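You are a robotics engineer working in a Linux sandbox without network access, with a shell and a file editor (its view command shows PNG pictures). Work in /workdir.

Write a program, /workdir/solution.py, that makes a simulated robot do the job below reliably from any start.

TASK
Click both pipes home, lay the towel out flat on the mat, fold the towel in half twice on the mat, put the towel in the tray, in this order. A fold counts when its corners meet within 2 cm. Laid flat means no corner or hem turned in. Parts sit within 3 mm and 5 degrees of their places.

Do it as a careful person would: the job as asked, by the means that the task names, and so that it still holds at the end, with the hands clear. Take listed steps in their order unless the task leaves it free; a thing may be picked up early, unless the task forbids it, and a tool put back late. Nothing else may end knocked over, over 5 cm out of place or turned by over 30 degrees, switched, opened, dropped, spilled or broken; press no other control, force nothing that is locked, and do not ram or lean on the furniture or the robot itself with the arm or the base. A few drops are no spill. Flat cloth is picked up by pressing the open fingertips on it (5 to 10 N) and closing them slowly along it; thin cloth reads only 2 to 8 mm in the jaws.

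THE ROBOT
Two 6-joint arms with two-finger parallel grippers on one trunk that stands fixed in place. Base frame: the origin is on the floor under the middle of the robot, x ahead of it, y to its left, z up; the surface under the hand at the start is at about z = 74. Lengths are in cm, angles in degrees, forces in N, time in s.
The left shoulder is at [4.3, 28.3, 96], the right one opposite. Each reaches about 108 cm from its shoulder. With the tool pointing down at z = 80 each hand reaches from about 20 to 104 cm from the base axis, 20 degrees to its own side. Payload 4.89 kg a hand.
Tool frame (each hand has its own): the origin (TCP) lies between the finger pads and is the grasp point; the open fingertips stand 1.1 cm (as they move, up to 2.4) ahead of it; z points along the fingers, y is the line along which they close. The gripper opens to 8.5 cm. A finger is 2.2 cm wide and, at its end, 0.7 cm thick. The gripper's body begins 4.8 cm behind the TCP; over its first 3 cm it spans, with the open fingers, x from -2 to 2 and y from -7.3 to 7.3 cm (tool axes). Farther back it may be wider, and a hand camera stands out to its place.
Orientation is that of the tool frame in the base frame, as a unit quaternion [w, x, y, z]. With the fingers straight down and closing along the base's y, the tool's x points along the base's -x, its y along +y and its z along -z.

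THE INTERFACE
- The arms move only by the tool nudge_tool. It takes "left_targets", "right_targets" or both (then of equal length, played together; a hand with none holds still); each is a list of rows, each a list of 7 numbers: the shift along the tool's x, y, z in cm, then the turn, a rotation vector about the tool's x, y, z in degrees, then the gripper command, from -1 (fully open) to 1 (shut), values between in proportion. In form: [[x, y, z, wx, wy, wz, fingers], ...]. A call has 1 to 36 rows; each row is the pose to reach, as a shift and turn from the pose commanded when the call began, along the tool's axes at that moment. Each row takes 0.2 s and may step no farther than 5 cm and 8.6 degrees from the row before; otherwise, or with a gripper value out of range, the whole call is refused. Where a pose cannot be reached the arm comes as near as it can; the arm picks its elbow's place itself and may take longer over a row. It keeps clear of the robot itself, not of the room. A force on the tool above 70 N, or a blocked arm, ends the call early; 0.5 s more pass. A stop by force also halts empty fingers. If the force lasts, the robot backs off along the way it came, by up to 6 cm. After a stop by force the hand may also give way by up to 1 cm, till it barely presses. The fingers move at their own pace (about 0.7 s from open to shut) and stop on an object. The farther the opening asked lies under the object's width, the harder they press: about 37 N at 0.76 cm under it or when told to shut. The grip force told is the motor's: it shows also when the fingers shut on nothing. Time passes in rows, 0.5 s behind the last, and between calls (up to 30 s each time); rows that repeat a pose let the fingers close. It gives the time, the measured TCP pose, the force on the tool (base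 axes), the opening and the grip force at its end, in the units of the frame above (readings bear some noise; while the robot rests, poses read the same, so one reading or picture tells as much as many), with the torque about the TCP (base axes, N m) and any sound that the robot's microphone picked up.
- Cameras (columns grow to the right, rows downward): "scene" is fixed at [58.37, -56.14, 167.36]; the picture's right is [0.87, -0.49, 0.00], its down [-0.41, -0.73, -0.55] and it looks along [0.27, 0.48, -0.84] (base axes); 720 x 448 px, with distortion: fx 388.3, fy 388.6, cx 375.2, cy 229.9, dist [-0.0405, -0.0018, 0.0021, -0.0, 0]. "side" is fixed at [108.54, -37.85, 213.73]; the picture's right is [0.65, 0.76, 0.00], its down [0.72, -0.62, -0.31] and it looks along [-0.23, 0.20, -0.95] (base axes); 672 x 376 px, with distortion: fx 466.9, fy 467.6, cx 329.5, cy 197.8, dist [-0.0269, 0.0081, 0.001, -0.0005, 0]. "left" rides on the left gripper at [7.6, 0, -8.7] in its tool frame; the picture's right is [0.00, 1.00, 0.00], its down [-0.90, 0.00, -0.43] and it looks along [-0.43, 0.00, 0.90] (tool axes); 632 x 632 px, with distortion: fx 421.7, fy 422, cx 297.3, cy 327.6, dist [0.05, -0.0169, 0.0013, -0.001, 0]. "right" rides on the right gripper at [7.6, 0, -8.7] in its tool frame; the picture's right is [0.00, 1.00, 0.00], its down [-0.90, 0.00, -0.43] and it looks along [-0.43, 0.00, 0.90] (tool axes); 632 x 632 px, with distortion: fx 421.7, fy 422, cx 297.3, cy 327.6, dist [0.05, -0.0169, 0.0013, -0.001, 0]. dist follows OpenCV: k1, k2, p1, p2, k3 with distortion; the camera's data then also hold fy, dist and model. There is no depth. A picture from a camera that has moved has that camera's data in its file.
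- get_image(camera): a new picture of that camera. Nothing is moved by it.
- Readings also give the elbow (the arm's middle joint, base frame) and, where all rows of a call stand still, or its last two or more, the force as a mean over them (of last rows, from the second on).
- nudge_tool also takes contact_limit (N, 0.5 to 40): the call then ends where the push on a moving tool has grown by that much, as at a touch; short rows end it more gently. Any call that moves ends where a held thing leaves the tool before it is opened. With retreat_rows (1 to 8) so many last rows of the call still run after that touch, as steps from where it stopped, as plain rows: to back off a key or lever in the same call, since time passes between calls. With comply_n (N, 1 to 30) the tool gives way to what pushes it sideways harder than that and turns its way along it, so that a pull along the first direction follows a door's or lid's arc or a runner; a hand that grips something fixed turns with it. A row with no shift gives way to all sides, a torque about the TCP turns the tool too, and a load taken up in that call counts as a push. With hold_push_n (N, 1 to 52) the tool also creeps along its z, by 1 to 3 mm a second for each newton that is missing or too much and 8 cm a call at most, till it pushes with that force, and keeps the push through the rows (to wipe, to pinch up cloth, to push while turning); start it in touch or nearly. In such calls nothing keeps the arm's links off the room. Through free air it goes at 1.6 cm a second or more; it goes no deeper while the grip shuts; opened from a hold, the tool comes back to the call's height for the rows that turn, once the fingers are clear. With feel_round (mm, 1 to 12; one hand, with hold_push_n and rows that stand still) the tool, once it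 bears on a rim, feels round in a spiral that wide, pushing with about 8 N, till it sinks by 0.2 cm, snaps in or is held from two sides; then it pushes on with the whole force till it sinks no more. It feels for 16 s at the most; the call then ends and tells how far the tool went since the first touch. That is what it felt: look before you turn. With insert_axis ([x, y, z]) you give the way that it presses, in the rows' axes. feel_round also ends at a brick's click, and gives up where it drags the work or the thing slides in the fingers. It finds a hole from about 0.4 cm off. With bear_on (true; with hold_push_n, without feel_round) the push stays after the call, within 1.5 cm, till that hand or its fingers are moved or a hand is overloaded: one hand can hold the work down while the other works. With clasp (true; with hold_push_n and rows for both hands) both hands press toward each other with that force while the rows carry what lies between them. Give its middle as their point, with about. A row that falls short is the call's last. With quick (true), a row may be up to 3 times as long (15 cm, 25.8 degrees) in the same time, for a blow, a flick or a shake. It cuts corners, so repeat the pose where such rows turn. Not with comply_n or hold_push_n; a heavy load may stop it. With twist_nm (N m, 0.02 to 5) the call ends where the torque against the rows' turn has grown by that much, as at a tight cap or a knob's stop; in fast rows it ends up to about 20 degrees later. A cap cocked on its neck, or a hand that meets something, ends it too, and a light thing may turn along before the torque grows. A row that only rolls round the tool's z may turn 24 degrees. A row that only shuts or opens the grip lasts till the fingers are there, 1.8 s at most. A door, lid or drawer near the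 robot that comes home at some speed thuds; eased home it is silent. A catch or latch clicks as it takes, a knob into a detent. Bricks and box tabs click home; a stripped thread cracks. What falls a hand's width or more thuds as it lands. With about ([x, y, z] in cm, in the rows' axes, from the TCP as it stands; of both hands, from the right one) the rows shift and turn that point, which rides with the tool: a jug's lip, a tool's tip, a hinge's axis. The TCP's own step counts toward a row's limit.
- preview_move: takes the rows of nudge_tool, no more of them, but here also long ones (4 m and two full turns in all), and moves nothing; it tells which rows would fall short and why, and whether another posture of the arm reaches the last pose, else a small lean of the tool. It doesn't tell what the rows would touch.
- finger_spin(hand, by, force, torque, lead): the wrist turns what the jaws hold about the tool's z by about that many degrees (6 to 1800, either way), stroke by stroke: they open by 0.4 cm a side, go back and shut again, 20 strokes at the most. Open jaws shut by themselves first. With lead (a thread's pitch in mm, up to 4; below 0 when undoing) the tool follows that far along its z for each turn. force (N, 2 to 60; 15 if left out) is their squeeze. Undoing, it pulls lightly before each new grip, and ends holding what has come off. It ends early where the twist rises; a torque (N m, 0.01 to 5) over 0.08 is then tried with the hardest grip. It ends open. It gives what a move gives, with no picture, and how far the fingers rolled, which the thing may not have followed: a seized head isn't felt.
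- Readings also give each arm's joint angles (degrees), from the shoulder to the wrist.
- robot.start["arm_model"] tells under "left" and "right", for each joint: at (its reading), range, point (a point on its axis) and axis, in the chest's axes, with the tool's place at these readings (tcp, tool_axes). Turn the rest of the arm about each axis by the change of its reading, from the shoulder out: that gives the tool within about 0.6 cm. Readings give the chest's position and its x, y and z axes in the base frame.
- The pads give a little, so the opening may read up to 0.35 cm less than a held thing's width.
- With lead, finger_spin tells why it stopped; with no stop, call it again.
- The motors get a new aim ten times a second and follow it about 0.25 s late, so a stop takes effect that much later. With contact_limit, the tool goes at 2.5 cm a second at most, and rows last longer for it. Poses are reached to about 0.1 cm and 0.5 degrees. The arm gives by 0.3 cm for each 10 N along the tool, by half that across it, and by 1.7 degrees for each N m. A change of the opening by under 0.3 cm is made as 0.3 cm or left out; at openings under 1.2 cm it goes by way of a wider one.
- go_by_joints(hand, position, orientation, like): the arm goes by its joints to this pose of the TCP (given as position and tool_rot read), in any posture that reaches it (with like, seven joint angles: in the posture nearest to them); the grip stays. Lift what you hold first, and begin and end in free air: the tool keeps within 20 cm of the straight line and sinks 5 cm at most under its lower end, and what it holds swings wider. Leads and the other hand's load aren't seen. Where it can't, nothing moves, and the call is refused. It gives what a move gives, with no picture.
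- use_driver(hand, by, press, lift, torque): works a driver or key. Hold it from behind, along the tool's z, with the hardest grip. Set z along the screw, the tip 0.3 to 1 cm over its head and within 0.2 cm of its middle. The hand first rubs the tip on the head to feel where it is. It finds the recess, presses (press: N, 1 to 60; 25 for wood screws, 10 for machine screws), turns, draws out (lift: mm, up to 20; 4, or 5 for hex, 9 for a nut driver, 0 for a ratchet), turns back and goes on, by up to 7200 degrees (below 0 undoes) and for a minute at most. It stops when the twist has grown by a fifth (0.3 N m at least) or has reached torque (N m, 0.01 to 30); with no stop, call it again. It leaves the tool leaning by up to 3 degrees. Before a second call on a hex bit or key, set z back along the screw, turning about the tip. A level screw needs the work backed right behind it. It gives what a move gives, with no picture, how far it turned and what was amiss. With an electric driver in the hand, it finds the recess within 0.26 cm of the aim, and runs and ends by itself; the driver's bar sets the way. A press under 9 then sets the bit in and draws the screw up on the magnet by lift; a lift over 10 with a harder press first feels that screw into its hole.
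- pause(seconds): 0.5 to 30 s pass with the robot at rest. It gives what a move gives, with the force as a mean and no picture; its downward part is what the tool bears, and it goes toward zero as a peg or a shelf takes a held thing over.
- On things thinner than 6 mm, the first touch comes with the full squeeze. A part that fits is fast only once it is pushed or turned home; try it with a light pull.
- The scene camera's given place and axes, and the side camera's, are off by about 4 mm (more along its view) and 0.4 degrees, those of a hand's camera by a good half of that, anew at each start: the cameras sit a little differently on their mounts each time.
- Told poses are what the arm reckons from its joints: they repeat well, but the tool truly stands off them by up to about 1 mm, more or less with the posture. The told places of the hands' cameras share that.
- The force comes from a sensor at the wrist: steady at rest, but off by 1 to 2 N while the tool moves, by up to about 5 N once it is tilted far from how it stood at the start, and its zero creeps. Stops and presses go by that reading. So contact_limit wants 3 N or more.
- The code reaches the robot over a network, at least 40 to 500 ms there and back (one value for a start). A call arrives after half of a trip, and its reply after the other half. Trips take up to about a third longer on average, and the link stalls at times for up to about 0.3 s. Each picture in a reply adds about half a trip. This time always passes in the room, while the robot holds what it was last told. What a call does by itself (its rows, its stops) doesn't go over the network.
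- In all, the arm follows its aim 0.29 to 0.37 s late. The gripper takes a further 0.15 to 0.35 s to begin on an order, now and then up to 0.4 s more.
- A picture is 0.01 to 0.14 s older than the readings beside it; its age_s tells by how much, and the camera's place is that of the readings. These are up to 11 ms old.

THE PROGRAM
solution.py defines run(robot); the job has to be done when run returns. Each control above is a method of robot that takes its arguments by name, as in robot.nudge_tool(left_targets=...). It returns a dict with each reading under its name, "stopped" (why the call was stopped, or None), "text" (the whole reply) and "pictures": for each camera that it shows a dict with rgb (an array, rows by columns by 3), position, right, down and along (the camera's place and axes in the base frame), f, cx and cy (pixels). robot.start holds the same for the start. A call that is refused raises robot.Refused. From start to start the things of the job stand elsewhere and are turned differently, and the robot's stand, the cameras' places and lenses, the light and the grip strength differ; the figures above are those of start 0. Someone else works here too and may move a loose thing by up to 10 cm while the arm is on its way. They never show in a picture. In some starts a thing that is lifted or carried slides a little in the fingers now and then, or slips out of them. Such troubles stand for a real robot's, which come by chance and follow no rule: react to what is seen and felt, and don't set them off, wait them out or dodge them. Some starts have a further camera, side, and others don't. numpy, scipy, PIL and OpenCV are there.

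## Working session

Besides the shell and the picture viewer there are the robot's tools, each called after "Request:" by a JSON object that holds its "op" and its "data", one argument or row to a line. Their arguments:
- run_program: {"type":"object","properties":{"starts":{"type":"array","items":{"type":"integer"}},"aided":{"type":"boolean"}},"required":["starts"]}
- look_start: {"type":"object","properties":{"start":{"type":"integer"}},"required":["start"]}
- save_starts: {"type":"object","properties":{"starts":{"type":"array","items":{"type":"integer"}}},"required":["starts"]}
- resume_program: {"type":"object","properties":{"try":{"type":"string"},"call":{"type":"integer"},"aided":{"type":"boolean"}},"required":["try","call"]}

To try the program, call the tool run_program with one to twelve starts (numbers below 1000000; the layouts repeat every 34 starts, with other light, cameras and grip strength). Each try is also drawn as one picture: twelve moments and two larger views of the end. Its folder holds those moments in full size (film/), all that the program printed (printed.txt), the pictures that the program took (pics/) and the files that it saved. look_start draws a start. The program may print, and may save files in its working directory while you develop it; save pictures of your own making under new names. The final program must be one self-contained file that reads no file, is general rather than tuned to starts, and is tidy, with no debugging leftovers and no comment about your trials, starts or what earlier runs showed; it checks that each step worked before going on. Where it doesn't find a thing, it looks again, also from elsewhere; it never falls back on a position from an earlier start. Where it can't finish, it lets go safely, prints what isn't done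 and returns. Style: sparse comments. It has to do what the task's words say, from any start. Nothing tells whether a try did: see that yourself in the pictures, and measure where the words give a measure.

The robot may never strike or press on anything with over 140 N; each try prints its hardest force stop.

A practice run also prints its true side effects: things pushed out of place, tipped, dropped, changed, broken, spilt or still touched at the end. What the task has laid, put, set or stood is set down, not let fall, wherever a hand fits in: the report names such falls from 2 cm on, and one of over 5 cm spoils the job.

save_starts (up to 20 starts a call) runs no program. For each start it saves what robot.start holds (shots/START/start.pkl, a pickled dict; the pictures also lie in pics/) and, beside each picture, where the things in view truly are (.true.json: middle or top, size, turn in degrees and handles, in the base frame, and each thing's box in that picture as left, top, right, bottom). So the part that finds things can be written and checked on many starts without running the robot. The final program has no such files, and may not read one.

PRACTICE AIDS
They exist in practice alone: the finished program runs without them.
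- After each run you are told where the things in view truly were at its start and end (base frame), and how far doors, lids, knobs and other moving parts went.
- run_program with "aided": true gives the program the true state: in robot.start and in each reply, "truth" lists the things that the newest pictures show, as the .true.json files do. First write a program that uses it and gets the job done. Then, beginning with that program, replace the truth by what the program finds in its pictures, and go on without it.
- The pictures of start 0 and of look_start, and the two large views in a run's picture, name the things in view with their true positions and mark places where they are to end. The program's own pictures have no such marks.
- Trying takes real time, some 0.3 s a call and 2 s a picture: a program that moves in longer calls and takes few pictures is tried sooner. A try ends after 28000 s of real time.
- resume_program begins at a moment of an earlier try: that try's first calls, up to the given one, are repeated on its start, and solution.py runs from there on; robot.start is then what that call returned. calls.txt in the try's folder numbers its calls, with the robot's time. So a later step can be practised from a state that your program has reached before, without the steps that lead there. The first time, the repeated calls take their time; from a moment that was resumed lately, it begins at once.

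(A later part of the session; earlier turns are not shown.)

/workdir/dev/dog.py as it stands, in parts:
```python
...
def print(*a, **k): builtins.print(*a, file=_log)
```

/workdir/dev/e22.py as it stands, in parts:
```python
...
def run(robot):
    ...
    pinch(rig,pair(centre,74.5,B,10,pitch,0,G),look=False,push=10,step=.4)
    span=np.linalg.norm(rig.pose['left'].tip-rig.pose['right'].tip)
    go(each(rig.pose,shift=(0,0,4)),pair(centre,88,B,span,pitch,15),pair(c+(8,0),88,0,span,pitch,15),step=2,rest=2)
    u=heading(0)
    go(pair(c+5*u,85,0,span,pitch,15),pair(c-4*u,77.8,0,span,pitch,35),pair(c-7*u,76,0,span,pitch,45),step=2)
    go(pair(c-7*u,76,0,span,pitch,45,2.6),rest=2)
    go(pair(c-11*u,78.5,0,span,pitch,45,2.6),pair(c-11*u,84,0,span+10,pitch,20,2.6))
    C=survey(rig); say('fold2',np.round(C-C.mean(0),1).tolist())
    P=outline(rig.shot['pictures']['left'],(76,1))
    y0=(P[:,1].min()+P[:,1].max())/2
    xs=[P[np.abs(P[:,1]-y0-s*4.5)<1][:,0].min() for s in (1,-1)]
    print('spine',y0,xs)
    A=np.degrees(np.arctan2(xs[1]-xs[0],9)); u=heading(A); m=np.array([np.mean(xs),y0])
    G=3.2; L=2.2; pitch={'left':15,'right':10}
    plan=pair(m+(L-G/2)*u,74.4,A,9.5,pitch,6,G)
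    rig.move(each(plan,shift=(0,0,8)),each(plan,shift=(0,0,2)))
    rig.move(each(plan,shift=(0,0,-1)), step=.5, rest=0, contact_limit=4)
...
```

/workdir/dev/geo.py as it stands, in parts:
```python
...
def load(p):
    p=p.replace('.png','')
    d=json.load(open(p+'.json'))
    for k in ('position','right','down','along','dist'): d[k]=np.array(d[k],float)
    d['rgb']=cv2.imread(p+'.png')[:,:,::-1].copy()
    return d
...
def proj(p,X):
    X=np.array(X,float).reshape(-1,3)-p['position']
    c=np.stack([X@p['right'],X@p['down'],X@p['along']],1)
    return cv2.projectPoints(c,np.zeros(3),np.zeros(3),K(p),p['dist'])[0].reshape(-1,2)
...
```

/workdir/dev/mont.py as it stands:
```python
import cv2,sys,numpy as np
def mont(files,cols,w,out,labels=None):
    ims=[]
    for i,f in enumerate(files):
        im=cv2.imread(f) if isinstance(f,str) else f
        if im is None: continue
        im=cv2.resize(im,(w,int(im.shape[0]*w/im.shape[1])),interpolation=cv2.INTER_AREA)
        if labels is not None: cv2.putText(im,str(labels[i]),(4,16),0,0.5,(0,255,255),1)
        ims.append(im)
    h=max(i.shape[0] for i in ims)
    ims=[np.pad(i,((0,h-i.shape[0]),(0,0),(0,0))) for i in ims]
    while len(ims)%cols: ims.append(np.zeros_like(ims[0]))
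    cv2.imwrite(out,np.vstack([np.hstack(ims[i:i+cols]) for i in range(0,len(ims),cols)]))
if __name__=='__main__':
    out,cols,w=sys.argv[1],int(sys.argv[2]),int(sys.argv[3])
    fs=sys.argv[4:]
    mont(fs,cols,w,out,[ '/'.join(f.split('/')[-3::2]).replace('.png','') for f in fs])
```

View /workdir/dev/m.png

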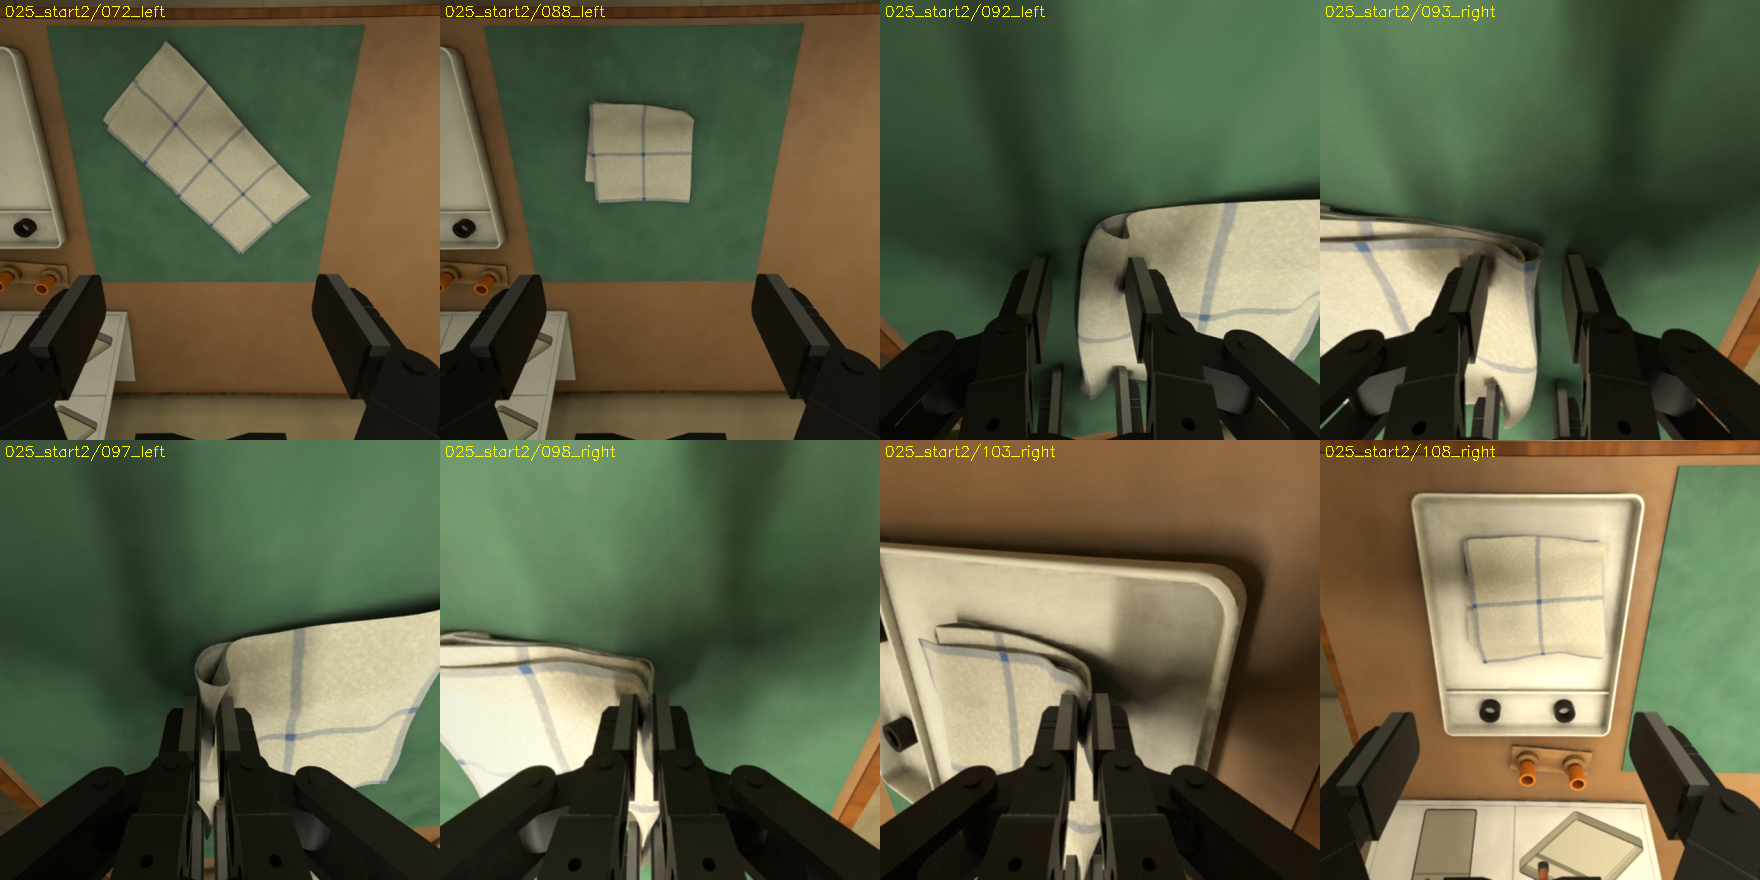

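```bash
cd /workdir && cat > /tmp/c.py <<'EOF'
import sys,json; sys.path.insert(0,'/workdir/dev')
from geo import *
np.set_printoptions(precision=2,suppress=True,linewidth=200)
def samp(p,pts):
    uv=proj(p,pts); h,w=p['rgb'].shape[:2]
    ok=(uv[:,0]>3)&(uv[:,0]<w-4)&(uv[:,1]>3)&(uv[:,1]<385)&((np.array(pts)-p['position'])@p['along']>0)
    if ok.sum()<5: return None
    im=cv2.GaussianBlur(p['rgb'],(0,0),1).astype(float)
    return np.median(im[uv[ok,1].astype(int),uv[ok,0].astype(int)],0)
def grid(x0,x1,y0,y1,z): return [(x,y,z) for x in np.linspace(x0,x1,12) for y in np.linspace(y0,y1,12)]
lc=lambda c: None if c is None else np.array([np.log(c[0]/c[1]),np.log(c[2]/c[1])])
for s in range(34):
  for c in ('left','right'):
    p=load(f'shots/{s}/pics/000_{c}.png')
    m=samp(p,grid(61,97,-17,18,74.3)); t=samp(p,grid(59,64,23,45,74)+grid(59,61,-45,-20,74)); w=samp(p,grid(72,80,30,38,77)) if c=='left' else samp(p,grid(65,82,-41,-24,74.4))
    f=lambda a: '      -      ' if a is None else str(a)
    if m is not None: print(s,c[0],m.astype(int),f(lc(m)),'table',f(None if t is None else lc(t)-lc(m)),'white',f(None if w is None else lc(w)-lc(m)),None if w is None else w.astype(int))
EOF
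python3 /tmp/c.py; python3 dev/mont.py dev/m.png 4 470 runs/021_start1/pics/0[0-9][0-9]_left.png runs/023_start0/pics/0[2-5]*_left.png | head; ls runs/021_start1/pics/*.png
```

```text
0 l [ 97 140 106] [-0.37 -0.28] table [ 0.63 -0.08] white [0.39 0.17] [220 216 193]
0 r [ 97 132 101] [-0.3  -0.27] table [ 0.62 -0.09] white [0.36 0.14] [235 222 196]
1 l [ 88 122  89] [-0.33 -0.32] table [ 0.63 -0.06] white [0.4  0.16] [202 187 160]
1 r [ 93 128  95] [-0.32 -0.3 ] table [ 0.61 -0.08] white [0.36 0.14] [226 216 185]
2 l [ 74 105  74] [-0.35 -0.35] table [ 0.63 -0.07] white [0.4  0.18] [187 179 150]
3 l [ 92 131  96] [-0.35 -0.31] table [ 0.6  -0.09] white       -       None
3 r [ 90 128  93] [-0.35 -0.32] table [ 0.63 -0.08] white [0.39 0.16] [222 215 183]
4 l [ 79 111  81] [-0.34 -0.32] table [ 0.61 -0.1 ] white [0.39 0.15] [175 166 141]
4 r [ 82 118  90] [-0.36 -0.27] table [ 0.63 -0.11] white [0.39 0.14] [206 201 177]
5 l [ 96 137  98] [-0.36 -0.34] table [ 0.62 -0.09] white       -       None
5 r [ 83 117  84] [-0.34 -0.33] table [ 0.62 -0.07] white [0.37 0.16] [198 192 161]
6 l [ 87 117  80] [-0.3  -0.37] table [ 0.62 -0.08] white [0.38 0.15] [193 177 142]
7 l [ 81 113  80] [-0.33 -0.35] table [ 0.64 -0.09] white       -       None
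8 l [ 95 129  91] [-0.31 -0.35] table [ 0.6  -0.07] white [0.38 0.16] [212 198 163]
9 l [ 91 134  99] [-0.39 -0.3 ] table [ 0.63 -0.07] white       -       None
9 r [ 84 117  86] [-0.33 -0.3 ] table [ 0.6  -0.09] white [0.37 0.15] [217 208 178]
10 l [ 79 108  77] [-0.31 -0.34] table [ 0.61 -0.08] white [0.39 0.19] [187 174 150]
10 r [ 82 112  80] [-0.31 -0.34] table [ 0.62 -0.1 ] white [0.38 0.15] [219 204 170]
11 l [ 96 137 102] [-0.35 -0.3 ] table [ 0.62 -0.09] white       -       None
11 r [ 78 102  73] [-0.27 -0.33] table [ 0.61 -0.08] white [0.37 0.14] [204 185 153]
12 l [ 97 133  95] [-0.32 -0.34] table [ 0.6  -0.07] white [0.37 0.18] [212 201 171]
12 r [ 95 129  93] [-0.31 -0.33] table [ 0.63 -0.08] white [0.37 0.15] [240 225 189]
13 l [117 156 117] [-0.29 -0.29] table [ 0.58 -0.1 ] white       -       None
13 r [102 137 102] [-0.3 -0.3] table [ 0.62 -0.09] white [0.36 0.16] [238 224 196]
14 l [108 149 107] [-0.32 -0.33] table [ 0.59 -0.09] white       -       None
14 r [ 73 103  76] [-0.34 -0.3 ] table [ 0.61 -0.11] white [0.37 0.15] [188 183 157]
15 l [ 94 106  67] [-0.12 -0.46] table [ 0.61 -0.08] white [0.37 0.17] [204 158 119]
16 l [ 86 119  84] [-0.32 -0.35] table [ 0.62 -0.08] white [0.39 0.16] [197 184 152]
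17 l [ 76 107  78] [-0.34 -0.32] table [ 0.63 -0.1 ] white [0.39 0.14] [169 161 135]
18 l [ 89 118  81] [-0.28 -0.37] table [ 0.62 -0.08] white       -       None
18 r [70 98 71] [-0.34 -0.32] table [ 0.64 -0.11] white [0.39 0.16] [183 174 147]
19 l [ 86 121  88] [-0.34 -0.31] table [ 0.61 -0.09] white [0.37 0.15] [180 174 148]
19 r [ 84 115  83] [-0.31 -0.33] table [ 0.63 -0.06] white [0.37 0.16] [213 201 171]
20 l [ 70 100  70] [-0.36 -0.36] table [ 0.64 -0.07] white       -       None
21 l [55 78 53] [-0.35 -0.39] table [ 0.66 -0.12] white       -       None
21 r [65 99 73] [-0.41 -0.3 ] table [ 0.64 -0.1 ] white [0.41 0.15] [178 179 154]
22 l [118 156 105] [-0.27 -0.39] table [ 0.6  -0.08] white       -       None
23 l [ 79 109  81] [-0.32 -0.3 ] table [ 0.62 -0.07] white [0.37 0.19] [170 162 146]
23 r [68 94 68] [-0.32 -0.32] table [ 0.63 -0.08] white [0.38 0.16] [182 172 145]
24 l [ 97 135  96] [-0.33 -0.34] table [ 0.61 -0.1 ] white       -       None
24 r [ 90 126  94] [-0.34 -0.29] table [ 0.6  -0.05] white [0.36 0.14] [223 218 188]
25 l [ 83 117  86] [-0.34 -0.31] table [ 0.63 -0.09] white [0.39 0.14] [191 182 155]
26 l [ 86 116  79] [-0.3  -0.38] table [ 0.62 -0.09] white [0.36 0.19] [166 156 128]
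27 l [ 88 130  99] [-0.39 -0.27] table [ 0.62 -0.06] white [0.39 0.15] [185 185 164]
27 r [ 86 119  90] [-0.32 -0.28] table [ 0.64 -0.1 ] white [0.39 0.16] [225 211 187]
28 l [ 81 115  83] [-0.35 -0.33] table [ 0.64 -0.09] white [0.39 0.16] [185 177 150]
28 r [ 82 117  84] [-0.36 -0.33] table [ 0.61 -0.08] white [0.38 0.14] [211 205 170]
29 l [ 90 118  86] [-0.27 -0.32] table [ 0.6  -0.07] white [0.39 0.15] [206 183 156]
29 r [ 76 111  82] [-0.38 -0.3 ] table [ 0.63 -0.08] white [0.39 0.16] [200 197 171]
30 l [108 148 110] [-0.32 -0.3 ] table [ 0.6 -0.1] white       -       None
30 r [105 142 102] [-0.3  -0.33] table [ 0.63 -0.09] white [0.35 0.18] [254 242 208]
31 l [ 92 124  92] [-0.3 -0.3] table [ 0.61 -0.08] white       -       None
31 r [ 80 106  79] [-0.28 -0.29] table [ 0.58 -0.07] white [0.36 0.15] [209 194 168]
32 l [ 78 106  73] [-0.31 -0.37] table [ 0.62 -0.1 ] white [0.36 0.2 ] [171 162 136]
32 r [73 99 69] [-0.3  -0.36] table [ 0.62 -0.09] white [0.38 0.15] [192 178 144]
33 l [ 90 127  95] [-0.34 -0.29] table [ 0.61 -0.08] white [0.39 0.14] [208 199 172]
runs/021_start1/pics/000_left.png
runs/021_start1/pics/000_right.png
runs/021_start1/pics/000_scene.png
runs/021_start1/pics/000_side.png
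runs/021_start1/pics/006_left.png
runs/021_start1/pics/010_left.png
runs/021_start1/pics/017_right.png
runs/021_start1/pics/021_right.png
runs/021_start1/pics/027_left.png
runs/021_start1/pics/028_right.png
runs/021_start1/pics/032_left.png
runs/021_start1/pics/033_right.png
runs/021_start1/pics/035_left.png
runs/021_start1/pics/036_right.png
runs/021_start1/pics/040_left.png
```

View /workdir/start0/pics/000_left.png

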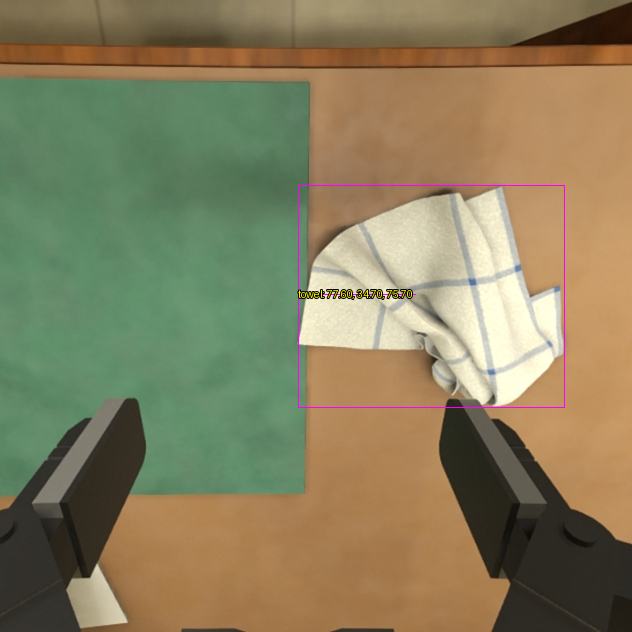

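```bash
cd /workdir && ls runs/00[3-5]*/pics/*.png | grep -v /000_; python3 - <<'EOF'
import pickle
s=pickle.load(open('shots/0/start.pkl','rb'))
for h in ('left','right'): print([ (j['at'],j['range']) for j in s['arm_model'][h]['joints']] if 'joints' in s['arm_model'][h] else s['arm_model'][h])
EOF
python3 dev/mont.py dev/m.png 3 632 $(ls runs/00[3-4]*/pics/*_right.png | grep -v /000_ | head -6)
```

```text
runs/003_start0/pics/002_right.png
runs/003_start0/pics/003_left.png
runs/003_start0/pics/005_right.png
runs/003_start0/pics/006_left.png
runs/003_start0/pics/009_right.png
runs/003_start0/pics/011_right.png
runs/003_start0/pics/013_right.png
runs/004_start0/pics/002_right.png
runs/004_start0/pics/004_right.png
runs/004_start0/pics/007_right.png
runs/004_start0/pics/009_right.png
runs/004_start0/pics/011_right.png
runs/004_start0/pics/014_right.png
runs/004_start0/pics/017_right.png
runs/004_start0/pics/020_right.png
runs/004_start0/pics/023_right.png
runs/004_start0/pics/025_right.png
runs/004_start0/pics/027_right.png
runs/004_start0/pics/030_right.png
runs/004_start0/pics/032_right.png
runs/004_start0/pics/034_right.png
runs/004_start0/pics/037_right.png
runs/004_start0/pics/040_right.png
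runs/005_start0/pics/023_right.png
runs/005_start0/pics/026_right.png
{'at': [6.86, 25.18, 0.0, 80.56, 105.75, 89.98, 6.91], 'range': [[-170.0, 170.0], [-95.0, 112.0], [0.0, 0.0], [2.0, 164.0], [-66.0, 273.0], [-170.0, 170.0], [-175.0, 175.0]], 'point': [[6.0, 42.0, 0.0], [4.35, 28.3, 0.0], [4.35, 28.3, 0.0], [23.87, 39.14, 38.46], [61.33, 34.64, 27.82], [59.81, 22.03, 27.82], [69.74, 20.83, 17.82]], 'axis': [[0.0, 0.0, -1.0], [0.1195, 0.9928, 0.0], [0.0, 0.0, 0.0], [0.1195, 0.9928, 0.0], [-0.1195, -0.9928, 0.0], [0.9928, -0.1195, 0.0001], [0.0, 0.0003, 1.0]], 'slides': [False, False, False, False, False, False, False], 'tcp': [69.74, 20.83, 3.62], 'tool_axes': [[-1.0, -0.0009, 0.0], [-0.0009, 1.0, -0.0003], [0.0, -0.0003, -1.0]]}
{'at': [0.62, 9.38, 0.0, 98.05, 107.52, 89.99, 0.7], 'range': [[-170.0, 170.0], [-95.0, 112.0], [0.0, 0.0], [2.0, 164.0], [-66.0, 273.0], [-170.0, 170.0], [-175.0, 175.0]], 'point': [[6.0, -42.0, 0.0], [5.85, -28.2, 0.0], [5.85, -28.2, 0.0], [12.92, -41.23, 41.93], [50.32, -40.82, 30.19], [50.18, -28.12, 30.19], [60.2, -28.01, 20.2]], 'axis': [[0.0, 0.0, 1.0], [-0.0108, 0.9999, 0.0], [0.0, 0.0, 0.0], [-0.0108, 0.9999, 0.0], [0.0108, -0.9999, 0.0], [-0.9999, -0.0108, -0.0015], [0.0015, 0.0002, -1.0]], 'slides': [False, False, False, False, False, False, False], 'tcp': [60.22, -28.01, 6.0], 'tool_axes': [[-1.0, 0.0015, -0.0015], [0.0015, 1.0, 0.0002], [0.0015, 0.0002, -1.0]]}
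```

View /workdir/dev/m.png

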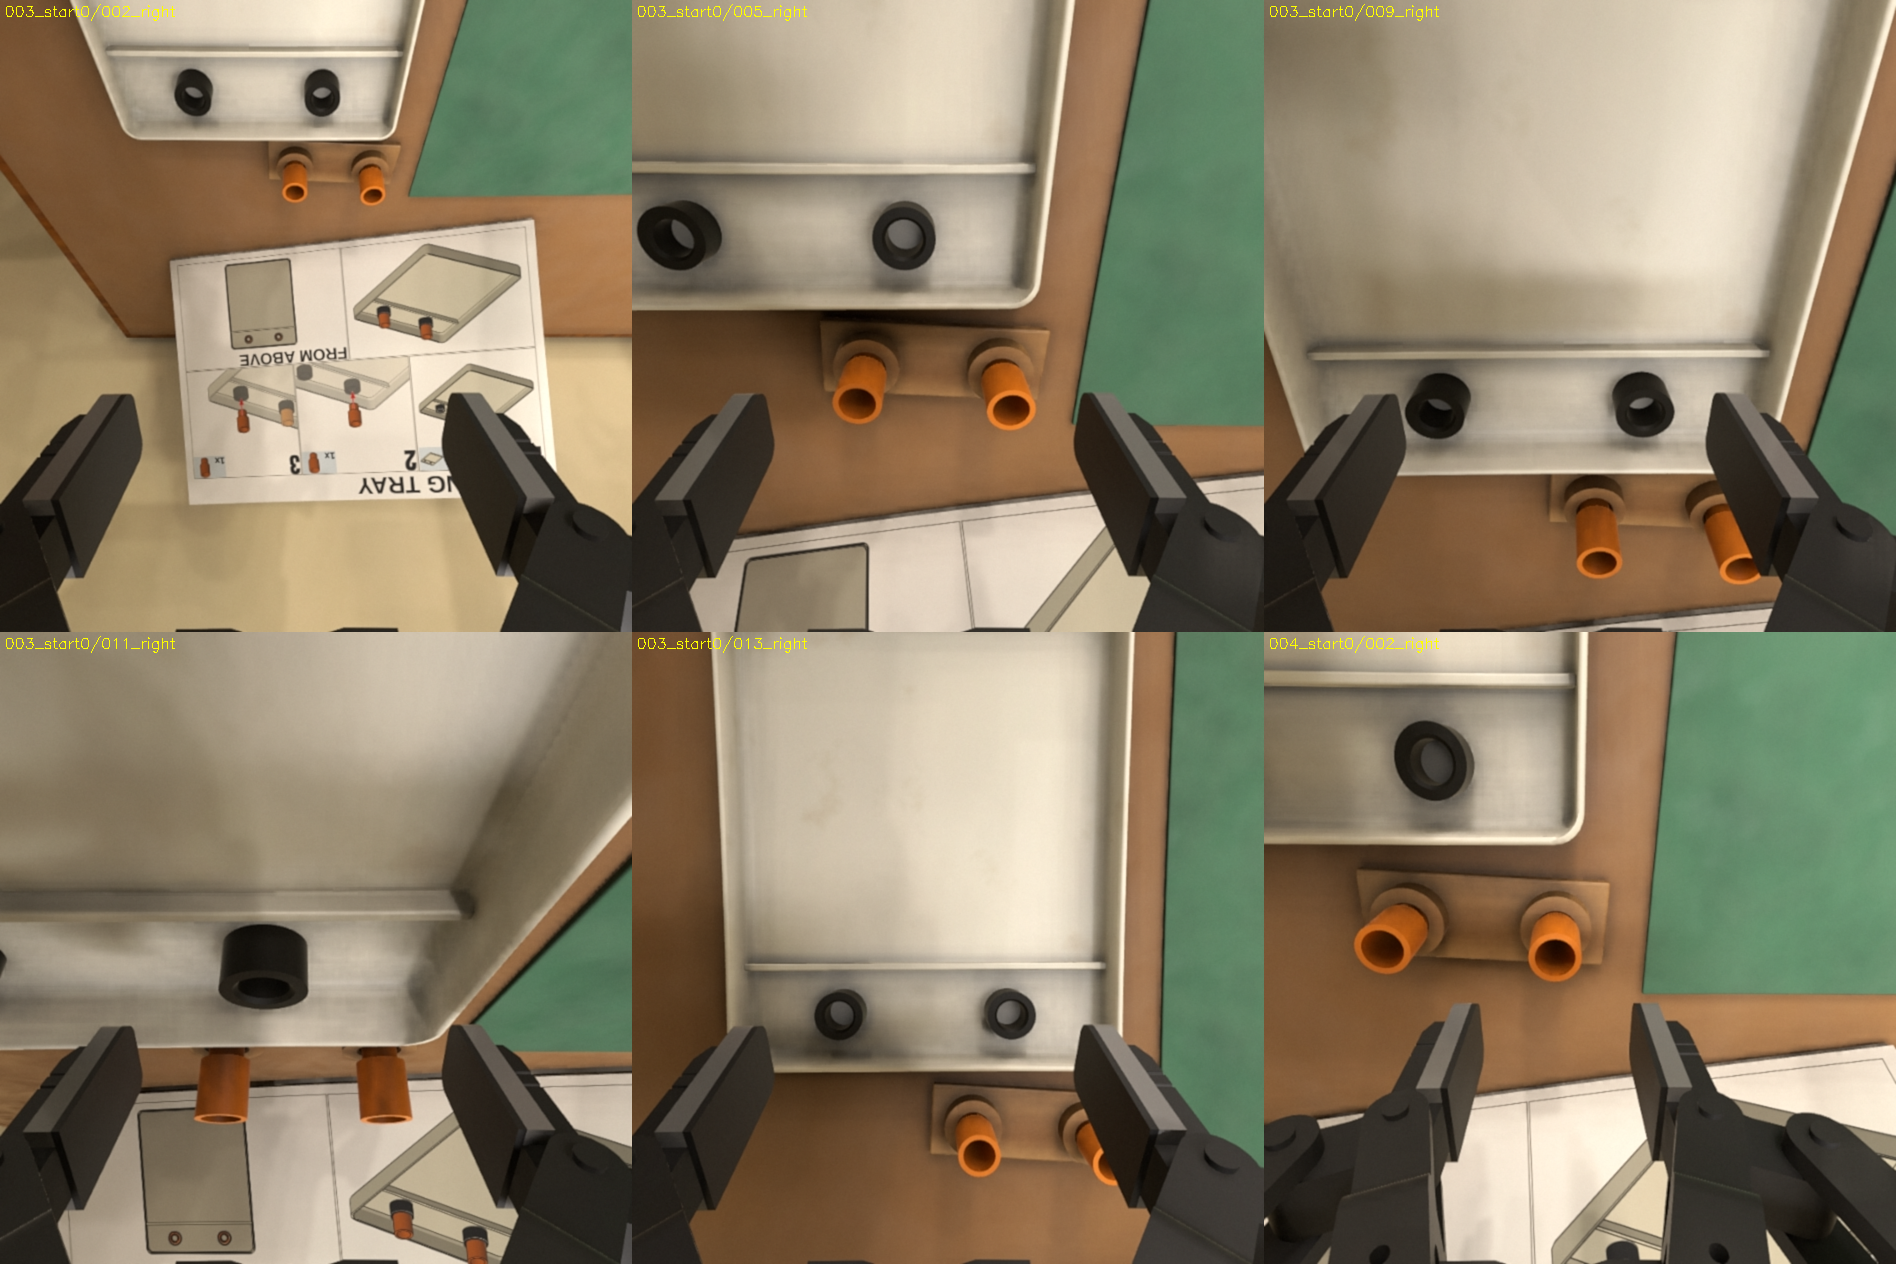

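```bash
mkdir -p /workdir/src && cd /workdir && cat > src/a_motion.py <<'EOF'
"""Click two pipes into a tray, lay out a towel, fold it twice and put it in the tray. Lengths in cm."""
import cv2
import numpy as np
from scipy.optimize import least_squares
from scipy.spatial.transform import Rotation

HANDS = ('left', 'right')
SIDE = {'left': 1, 'right': -1}
OTHER = {'left': 'right', 'right': 'left'}
UP = np.array([0., 0., 1.])
TIP = 2.4
WIDE = 8.5

TABLE = 74.0
MAT = TABLE + .3
TRAY_FLOOR = TABLE + .4
PIPE_RADIUS, PIPE_LENGTH, PIPE_TOP = 1.1, 4., TABLE + 4.6
SOCKET_RADIUS, SOCKET_TOP, SOCKET_SPACING = 1.4, TABLE + 2.1, 10.
SOCKETS_TO_BASIN = 13.9
TOWEL = 29.


class GiveUp(Exception):
    pass


# ---------------------------------------------------------------- geometry

def length(v):
    return float(np.linalg.norm(v))


def unit(v):
    return np.asarray(v, float) / max(length(v), 1e-9)


def heading(degrees):
    return np.array([np.cos(np.radians(degrees)), np.sin(np.radians(degrees))])


def angle_of(v):
    return float(np.degrees(np.arctan2(v[1], v[0])))


def wrap(degrees, period=360):
    return (degrees + period / 2) % period - period / 2


def left_of(v):
    return np.array([-v[1], v[0]])


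def at_height(xy, z):
    return np.array([xy[0], xy[1], z], float)


class Pose:
    """Where the shut fingertips would be, how the tool is turned, and the opening."""

    def __init__(self, tip, turn, gap):
        self.tip, self.turn, self.gap = np.array(tip, float), turn, float(gap)

    @staticmethod
    def down(tip, yaw=0., pitch=0., gap=WIDE):
        return Pose(tip, Rotation.from_euler('yz', [180 - pitch, yaw], degrees=True), gap)

    @staticmethod
    def read(reply, hand):
        w, x, y, z = reply[hand + '_tool_rot']
        turn = Rotation.from_quat([x, y, z, w])
        return Pose(reply[hand + '_position'] + turn.apply([0, 0, TIP]), turn, reply[hand + '_width'])

    def but(self, shift=(0, 0, 0), lean=(0, 0), tip=None, gap=None):
        """The same pose shifted, or with the fingers pointing `lean` degrees along a level direction."""
        tilt = Rotation.from_rotvec([lean[1], -lean[0], 0], degrees=True)
        tip = self.tip if tip is None else np.array(tip, float)
        return Pose(tip + shift, tilt * self.turn, self.gap if gap is None else gap)

    def raised(self, by):
        return self.but(shift=(0, 0, by))

    def towards(self, other, share):
        turn = Rotation.from_rotvec((other.turn * self.turn.inv()).as_rotvec() * share) * self.turn
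        return Pose(self.tip + (other.tip - self.tip) * share, turn, self.gap + (other.gap - self.gap) * share)

    @property
    def along(self):
        return self.turn.apply([0, 0, 1])

    @property
    def tcp(self):
        return self.tip - TIP * self.along


def each(poses, **changes):
    return {hand: pose.but(**changes) for hand, pose in poses.items()}


def arm_base(hand):
    return np.array([6., 42. * SIDE[hand], 96.])


def spare_reach(hand, pose):
    """How much farther the arm could stretch at this pose."""
    wrist = pose.tcp - 24.2 * pose.along - arm_base(hand)
    offset = 13.4 * SIDE[hand]
    swing = np.degrees(np.arcsin(np.clip(offset / length(wrist[:2]), -1, 1)))
    across = np.cross(UP, at_height(heading(angle_of(wrist) + swing), 0))
    return 81.7 - length(wrist + offset * across - 10 * unit(np.cross(pose.along, across)))


def in_reach(hand, pose):
    """The pose, with the fingers pointing outward as far as the reach calls for."""
    outward = unit(pose.tip[:2] - arm_base(hand)[:2])
    options = [pose.but(lean=extra * outward) for extra in range(0, 50, 2)]
    return next((p for p in options if spare_reach(hand, p) >= 1.5), options[-1])


# ---------------------------------------------------------------- arms

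class Arms:
    """Moves the hands through poses given in the base frame."""

    def __init__(self, robot):
        self.robot, self.reply = robot, robot.start
        self.pose = {hand: self.actual(hand) for hand in HANDS}
        self.clicks = 0

    def actual(self, hand):
        return Pose.read(self.reply, hand)

    def width(self, hand):
        return self.reply[hand + '_width']

    def force(self, hand):
        return np.array(self.reply.get(hand + '_mean force', self.reply[hand + '_wrist_force']))

    def adopt(self, hand):
        self.pose[hand] = self.actual(hand).but(gap=self.pose[hand].gap)

    def play(self, rows, **options):
        """Sends one pose a row; tells whether the last one was reached without a stop."""
        for first in range(0, len(next(iter(rows.values()))), 36):
            part = {hand: poses[first:first + 36] for hand, poses in rows.items()}
            targets = {}
            for hand, poses in part.items():
                origin, back = self.pose[hand].tcp, self.pose[hand].turn.inv()
                targets[hand + '_targets'] = [
                    [*back.apply(p.tcp - origin).tolist(), *(back * p.turn).as_rotvec(degrees=True).tolist(),
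                     float(np.clip(1 - 2 * p.gap / WIDE, -1, 1))] for p in poses]
            self.reply = self.robot.nudge_tool(**targets, **options)
            self.clicks += any(word in str(self.reply.get('heard')) for word in ('snap', 'click'))
            arrived = not self.reply['stopped']
            for hand, poses in part.items():
                self.pose[hand] = poses[-1]
                miss = length(self.actual(hand).tip - poses[-1].tip)
                twist = np.degrees((self.actual(hand).turn * poses[-1].turn.inv()).magnitude())
                if 'hold_push_n' not in options and (miss > 1.5 or twist > 6):
                    arrived = False
                if not arrived or miss > .25 or 'hold_push_n' in options:
                    self.adopt(hand)
            if not arrived:
                return False
        return True

    def move(self, *goals, step=4.5, rows=1, rest=1, **options):
        """Goes straight through the goals, each a pose for one or both hands."""
        last = {hand: self.pose[hand] for hand in goals[0]}
        path = {hand: [] for hand in last}
        for goal in goals:
            count = rows
            for hand, pose in goal.items():
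                turn = np.degrees((pose.turn * last[hand].turn.inv()).magnitude())
                count = max(count, length(pose.tip - last[hand].tip) / step, turn / 7.5)
            count = int(np.ceil(count - 1e-6))
            for hand, pose in goal.items():
                path[hand] += [last[hand].towards(pose, (i + 1) / count) for i in range(count)]
            last = goal
        return self.play({hand: poses + poses[-1:] * rest for hand, poses in path.items()}, **options)

    def go(self, hand, *way, **options):
        return self.move(*[{hand: pose} for pose in way], **options)

    def settle(self, hand, *way, **options):
        """Goes there and takes out what is left of the error."""
        self.go(hand, *way, **options)
        if length(self.actual(hand).tip - way[-1].tip) > .08:
            self.adopt(hand)
            self.go(hand, way[-1])

    def downward(self, hands):
        return np.mean([self.pose[hand].turn.inv().apply(-UP) for hand in hands], 0).tolist()

    def push(self, hands, newtons, rows=3, **options):
        here = {hand: self.pose[hand] for hand in hands}
        self.move(here, rows=rows, rest=0, hold_push_n=newtons, insert_axis=self.downward(hands), **options)

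    def lift_clear(self, height):
        low = [hand for hand in HANDS if self.pose[hand].tip[2] < height - 1]
        if low:
            self.move({h: in_reach(h, self.pose[h].raised(height - self.pose[h].tip[2])) for h in low}, rest=0)


PARK = {hand: Pose.down((64, 38 * SIDE[hand], 98)) for hand in HANDS}
EOF
cat > src/b_vision.py <<'EOF'


# ---------------------------------------------------------------- pictures

# Colours as log(R/G), log(B/G), less the same for the mat.
TINTS = {'mat': (0, 0), 'white': (.38, .16), 'blue': (.2, .42), 'table': (.62, -.08), 'orange': (1.1, -.75)}


def tint_of(rgb):
    smooth = cv2.GaussianBlur(rgb.astype(np.float32), (0, 0), .9) + 1
    return np.log(smooth[..., ::2] / smooth[..., 1:2]), smooth[..., 1]


def mat_colour(rgb):
    """The tint and brightness of the greenest large area, or None."""
    tint, light = tint_of(rgb[:rgb.shape[0] * 6 // 10])
    pale = tint[..., 0] + .5 * tint[..., 1]
    lit = light > 35
    if lit.mean() < .3:
        return None
    green = lit & (np.abs(pale - np.percentile(pale[lit], 6)) < .1)
    if green.mean() < .08 or np.median(pale[green]) > -.2:
        return None
    return np.median(tint[green], 0), float(np.median(light[green]))


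def outlines(mask, least):
    found = cv2.findContours(mask.astype(np.uint8), cv2.RETR_EXTERNAL, cv2.CHAIN_APPROX_NONE)[0]
    return [c[:, 0].astype(float) for c in found if cv2.contourArea(c) >= least]


def opened(mask, size):
    kernel = cv2.getStructuringElement(cv2.MORPH_ELLIPSE, (size, size))
    return cv2.morphologyEx(mask.astype(np.uint8), cv2.MORPH_OPEN, kernel) > 0


def cylinder(start, end, radius):
    axis = unit(end - start)
    first = unit(np.cross(axis, (.6, .8, .1)))
    ring = radius * np.array([np.cos(a) * first + np.sin(a) * np.cross(axis, first) for a in np.arange(0, 6.28, .2)])
    return np.vstack([start + ring, end + ring])


class View:
    """A hand camera's picture with its colours sorted, and the way between pixels and places."""

    def __init__(self, picture, hand_pose, colour, mount):
        self.hand = hand_pose
        self.lens = np.array([[picture['f'], 0, picture['cx']], [0, picture.get('fy', picture['f']), picture['cy']], [0, 0, 1.]])
        self.bend = np.array(picture.get('dist', [0] * 5), float)
        self.told = np.array(picture['position'], float), np.array([picture[k] for k in ('right', 'down', 'along')], float).T
        self.position, self.axes = self.mounted(mount)
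        tint, light = tint_of(picture['rgb'])
        self.tint, self.light = tint - colour[0], light / colour[1]
        nearest = np.argmin([np.sum((self.tint - t) ** 2, -1) for t in TINTS.values()], 0)
        self.shows = {name: (nearest == i) & (self.light > .2) for i, name in enumerate(TINTS)}
        self.hidden = self.fingers()

    def mounted(self, mount):
        position, axes = self.told
        return position + axes @ mount[:3], axes @ Rotation.from_rotvec(mount[3:], degrees=True).as_matrix()

    def fingers(self):
        inner = self.hand.gap / 2 - .15
        reach = 1.3 + 1.3 * np.sqrt(max(1 - (self.hand.gap / WIDE) ** 2, 0))
        mask = np.zeros(self.light.shape, np.uint8)
        for side in (1, -1):
            shape = [(x, side * y, z) for x in (-1.3, 1.3) for y, z in ((inner, reach), (inner + 1.1, reach), (inner, -4))]
            shape += [(x, side * (inner + 3.6), -3) for x in (-2, 2)]
            mask |= self.silhouette(self.hand.tcp + self.hand.turn.apply(shape))
        mask[-8:] = 1
        return mask > 0

    def pixels(self, points):
        local = (np.reshape(points, (-1, 3)) - self.position) @ self.axes
        local[:, 2] = np.maximum(local[:, 2], .5 * np.hypot(local[:, 0], local[:, 1]))
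        return cv2.projectPoints(local, np.zeros(3), np.zeros(3), self.lens, self.bend)[0].reshape(-1, 2)

    def rays(self, pixels):
        flat = cv2.undistortPoints(np.array(pixels, float).reshape(-1, 1, 2), self.lens, self.bend).reshape(-1, 2)
        return np.column_stack([flat, np.ones(len(flat))])

    def places(self, pixels, z, mount=None):
        position, axes = (self.position, self.axes) if mount is None else self.mounted(mount)
        rays = self.rays(pixels) @ axes.T
        return position[:2] + rays[:, :2] * ((z - position[2]) / np.minimum(rays[:, 2:], -.05))

    def silhouette(self, points):
        hull = cv2.convexHull(np.round(self.pixels(points) * 16).astype(np.int32))
        return cv2.fillConvexPoly(np.zeros(self.light.shape, np.uint8), hull, 1, shift=4) > 0

    def sample(self, image, points):
        """The image's values at these places; nan where they are out of sight."""
        column, row = np.round(self.pixels(points)).astype(int).T
        inside = (column >= 0) & (column < image.shape[1]) & (row >= 0) & (row < image.shape[0])
        column, row = column * inside, row * inside
        return np.where(inside & ~self.hidden[row, column], image[row, column], np.nan)

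    def cut_off(self, outline):
        """Which points of an outline lie at the picture's border or at the fingers."""
        blind = np.pad(self.hidden[1:-1, 1:-1], 1, constant_values=True).astype(np.uint8)
        column, row = outline.astype(int).T
        return cv2.dilate(blind, np.ones((5, 5), np.uint8))[row, column] > 0

    def uprights(self, mask, radius, foot, top):
        """The middles of upright cylinders of this size among the mask's blobs."""
        found = []
        for outline in outlines(opened(mask & ~self.hidden, 3), 120):
            if self.cut_off(outline).mean() > .15:
                continue
            rim = self.places(outline, top)
            away = unit(rim.mean(0) - self.position[:2])
            middle = rim.mean(0) + away * (np.max((rim - rim.mean(0)) @ away) - radius)
            for _ in range(3):
                far = rim[(rim - middle) @ away > -.2 * radius]
                if len(far) >= 12:
                    middle = least_squares(lambda c: np.linalg.norm(far - c[:2], axis=1) - c[2], [*middle, radius],
                                           loss='soft_l1', f_scale=.05).x[:2]
            model = self.silhouette(cylinder(at_height(middle, foot), at_height(middle, top), radius))
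            blob = cv2.fillConvexPoly(np.zeros(model.shape, np.uint8), cv2.convexHull(outline.astype(np.int32)), 1) > 0
            if (model & blob).sum() > .72 * (model | blob).sum():
                found.append(middle)
        return found

    @property
    def dark(self):
        return (self.light < .55) & ~self.shows['orange']

    def sockets(self):
        """Empty sockets: black rings on the white tray."""
        found = self.uprights(self.dark, SOCKET_RADIUS, TRAY_FLOOR, SOCKET_TOP)
        return [c for c in found if self.share(self.shows['white'], c, 2.3, TRAY_FLOOR + .4) > .4]

    def pipes(self):
        return self.uprights(self.shows['orange'], PIPE_RADIUS, PIPE_TOP - 2.6, PIPE_TOP)

    def in_socket(self, pipe):
        return self.share(self.dark, pipe, SOCKET_RADIUS - .15, SOCKET_TOP - .3) > .3

    def share(self, mask, middle, radius, z):
        """How much of a level circle shows in the mask."""
        ring = [at_height(middle + radius * heading(a), z) for a in range(0, 360, 10)]
        return float(np.mean(np.nan_to_num(self.sample(mask, ring))))


class Eyes:
    def __init__(self, robot):
        self.robot = robot
        self.colour = {}
        self.mount = {hand: np.zeros(6) for hand in HANDS}

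    def look(self, hand):
        """A view from this hand; None as long as its camera hasn't seen the mat, which sets the colours."""
        reply = self.robot.get_image(camera=hand)
        picture = reply['pictures'][hand]
        self.colour[hand] = self.colour.get(hand) or mat_colour(picture['rgb'])
        return self.colour[hand] and View(picture, Pose.read(reply, hand), self.colour[hand], self.mount[hand])

    def calibrate(self, hand, views):
        """Finds how the camera sits on its mount, from the pipes and sockets in several views."""
        tracks = []
        for view in views:
            for z, found in ((SOCKET_TOP, view.sockets()), (PIPE_TOP, view.pipes())):
                for middle in found:
                    track = next((t for t in tracks if t['z'] == z and length(t['at'] - middle) < 1.2), None)
                    if track is None:
                        tracks.append(track := {'z': z, 'at': middle, 'seen': []})
                    track['seen'].append((view, view.pixels(at_height(middle, z))))
        tracks = [t for t in tracks if len(t['seen']) > 1]

        def misfit(mount):
            places = [np.array([view.places(pixel, t['z'], mount)[0] for view, pixel in t['seen']]) for t in tracks]
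            return np.concatenate([mount / .25] + [(p - p.mean(0)).ravel() / .04 for p in places])

        self.mount[hand] = least_squares(misfit, np.zeros(6), loss='soft_l1', f_scale=2).x
EOF
cat > dev/off.py <<'EOF'
import sys,json,glob,re; sys.path.insert(0,'/workdir/dev')
import geo
for f in sorted(glob.glob('/workdir/src/[a-y]_*.py')): exec(open(f).read())
np.set_printoptions(precision=2,suppress=True,linewidth=200)
CAM=np.array([[0,-.9026,-.4305],[1,0,0],[0,-.4305,.9026]])
def view(path,colour=None,gap=8.5,mount=np.zeros(6)):
    p=geo.load(path)
    A=np.array([p['right'],p['down'],p['along']]).T
    R=Rotation.from_matrix(A@CAM.T); tcp=p['position']-R.apply([7.6,0,-8.7])
    colour=colour or mat_colour(p['rgb'])
    if colour is None: return None
    v=View(p,Pose(tcp+R.apply([0,0,TIP]),R,gap),colour,mount); v.rgb=p['rgb']; v.colour=colour
    return v
def paint(v):
    im=np.zeros_like(v.rgb)
    for n,c in dict(mat=(0,120,0),white=(230,230,230),blue=(255,80,0),table=(40,80,130),orange=(0,140,255)).items(): im[v.shows[n]]=c
    im[v.dark]=im[v.dark]//4+np.array([60,0,60],np.uint8)
    im[v.hidden]=im[v.hidden]//2+np.array([0,0,90],np.uint8)
    return im
EOF
cat > /tmp/t.py <<'EOF'
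exec(open('/workdir/dev/off.py').read())
from mont import mont
col=view('runs/003_start0/pics/000_right.png').colour; print(col)
ims=[];vs=[]
for f,g in [('003_start0/pics/002',8.5),('003_start0/pics/005',8.5),('003_start0/pics/009',8.5),('003_start0/pics/011',8.5),('003_start0/pics/013',8.5),('004_start0/pics/002',4.5),('004_start0/pics/004',4.5),('004_start0/pics/009',2.2),('004_start0/pics/011',2.2),('004_start0/pics/023',4.5),('004_start0/pics/025',4.5),('004_start0/pics/040',8.5)]:
    v=view(f'runs/{f}_right.png',col,g); vs.append(v)
    print(f,'S',np.array(v.sockets()).ravel(),'P',np.array(v.pipes()).ravel(),[round(v.share(v.dark,p,1.25,75.8),2) for p in v.pipes()])
    ims+=[paint(v)]
e=Eyes(None); e.calibrate('right',vs[:7]); print(e.mount)
mont(ims,4,470,'dev/m.png')
print([ (t['name'],t.get('middle')) for t in json.load(open('shots/0/pics/000_right.true.json'))] if 0 else open('shots/0/pics/000_right.true.json').read()[:900])
EOF
python3 /tmp/t.py
```

```text
(array([-0.3 , -0.26], dtype=float32), 131.58697509765625)
003_start0/pics/002 S [ 86.98 -28.15  86.96 -38.14] P [ 94.25 -23.32  93.86 -30.34] [0.14, 0.19]
003_start0/pics/005 S [ 87.03 -28.03  87.01 -38.06] P [ 94.38 -23.15  93.96 -30.24] [0.25, 0.61]
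003_start0/pics/009 S [ 87.04 -28.02] P [ 94.08 -30.18] [0.47]
003_start0/pics/011 S [ 86.71 -28.04] P [] []
003_start0/pics/013 S [ 87.06 -28.05] P [ 93.99 -30.16] [0.36]
004_start0/pics/002 S [ 87.01 -28.05] P [ 94.31 -23.24  93.92 -30.3 ] [0.28, 0.69]
004_start0/pics/004 S [ 86.97 -28.01] P [ 94.36 -23.18] [0.47]
004_start0/pics/009 S [ 86.99 -28.02] P [ 93.92 -30.32] [0.69]
004_start0/pics/011 S [ 86.58 -28.04] P [] []
004_start0/pics/023 S [ 87.03 -38.04] P [ 93.89 -30.22] [0.33]
004_start0/pics/025 S [] P [ 93.97 -30.19] [0.58]
004_start0/pics/040 S [] P [ 87.15 -38.08] [0.72]
{'left': array([0., 0., 0., 0., 0., 0.]), 'right': array([-0.  ,  0.29,  0.21,  0.14,  0.2 ,  0.16])}
{"time_s": 0.0, "things": [{"name": "overflow pipe", "centre": [94.2, -23.0, 76.6], "size": [2.2, 2.2, 4.0], "yaw": 177.0, "tilt": 0, "foot_top_z": [74.6, 78.6], "box": [331, 516, 353, 553]}, {"name": "overflow pipe", "centre": [93.8, -30.0, 76.6], "size": [2.2, 2.2, 4.0], "yaw": 177.0, "tilt": 0, "foot_top_z": [74.6, 78.6], "box": [269, 514, 289, 551]}, {"name": "towel", "centre": [77.6, 34.7, 75.7], "corners": [[70.8, 22.8, 76.1], [79.9, 20.9, 74.5], [81.1, 44.8, 74.1], [66.4, 36.3, 74.2]], "top_z": 79.9, "own_corners": [[74.4, 43.0, 74.1], [81.9, 38.4, 74.1], [79.9, 20.9, 74.5], [66.4, 36.3, 74.2]], "lies_open": 0.32}, {"name": "mat", "top": [79.0, 1.7, 74.3], "size": [40.0, 39.0], "yaw": -90.0}, {"name": "wet tray", "top": [73.1, -32.8, 74.4], "size": [21.4, 21.7], "yaw": -90.0}, {"name": "tray", "centre": [76.0, -32.8, 75.4], "size": [22.0, 28.0, 2.8], "yaw": -90.0, "tilt": 0, "foot
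```

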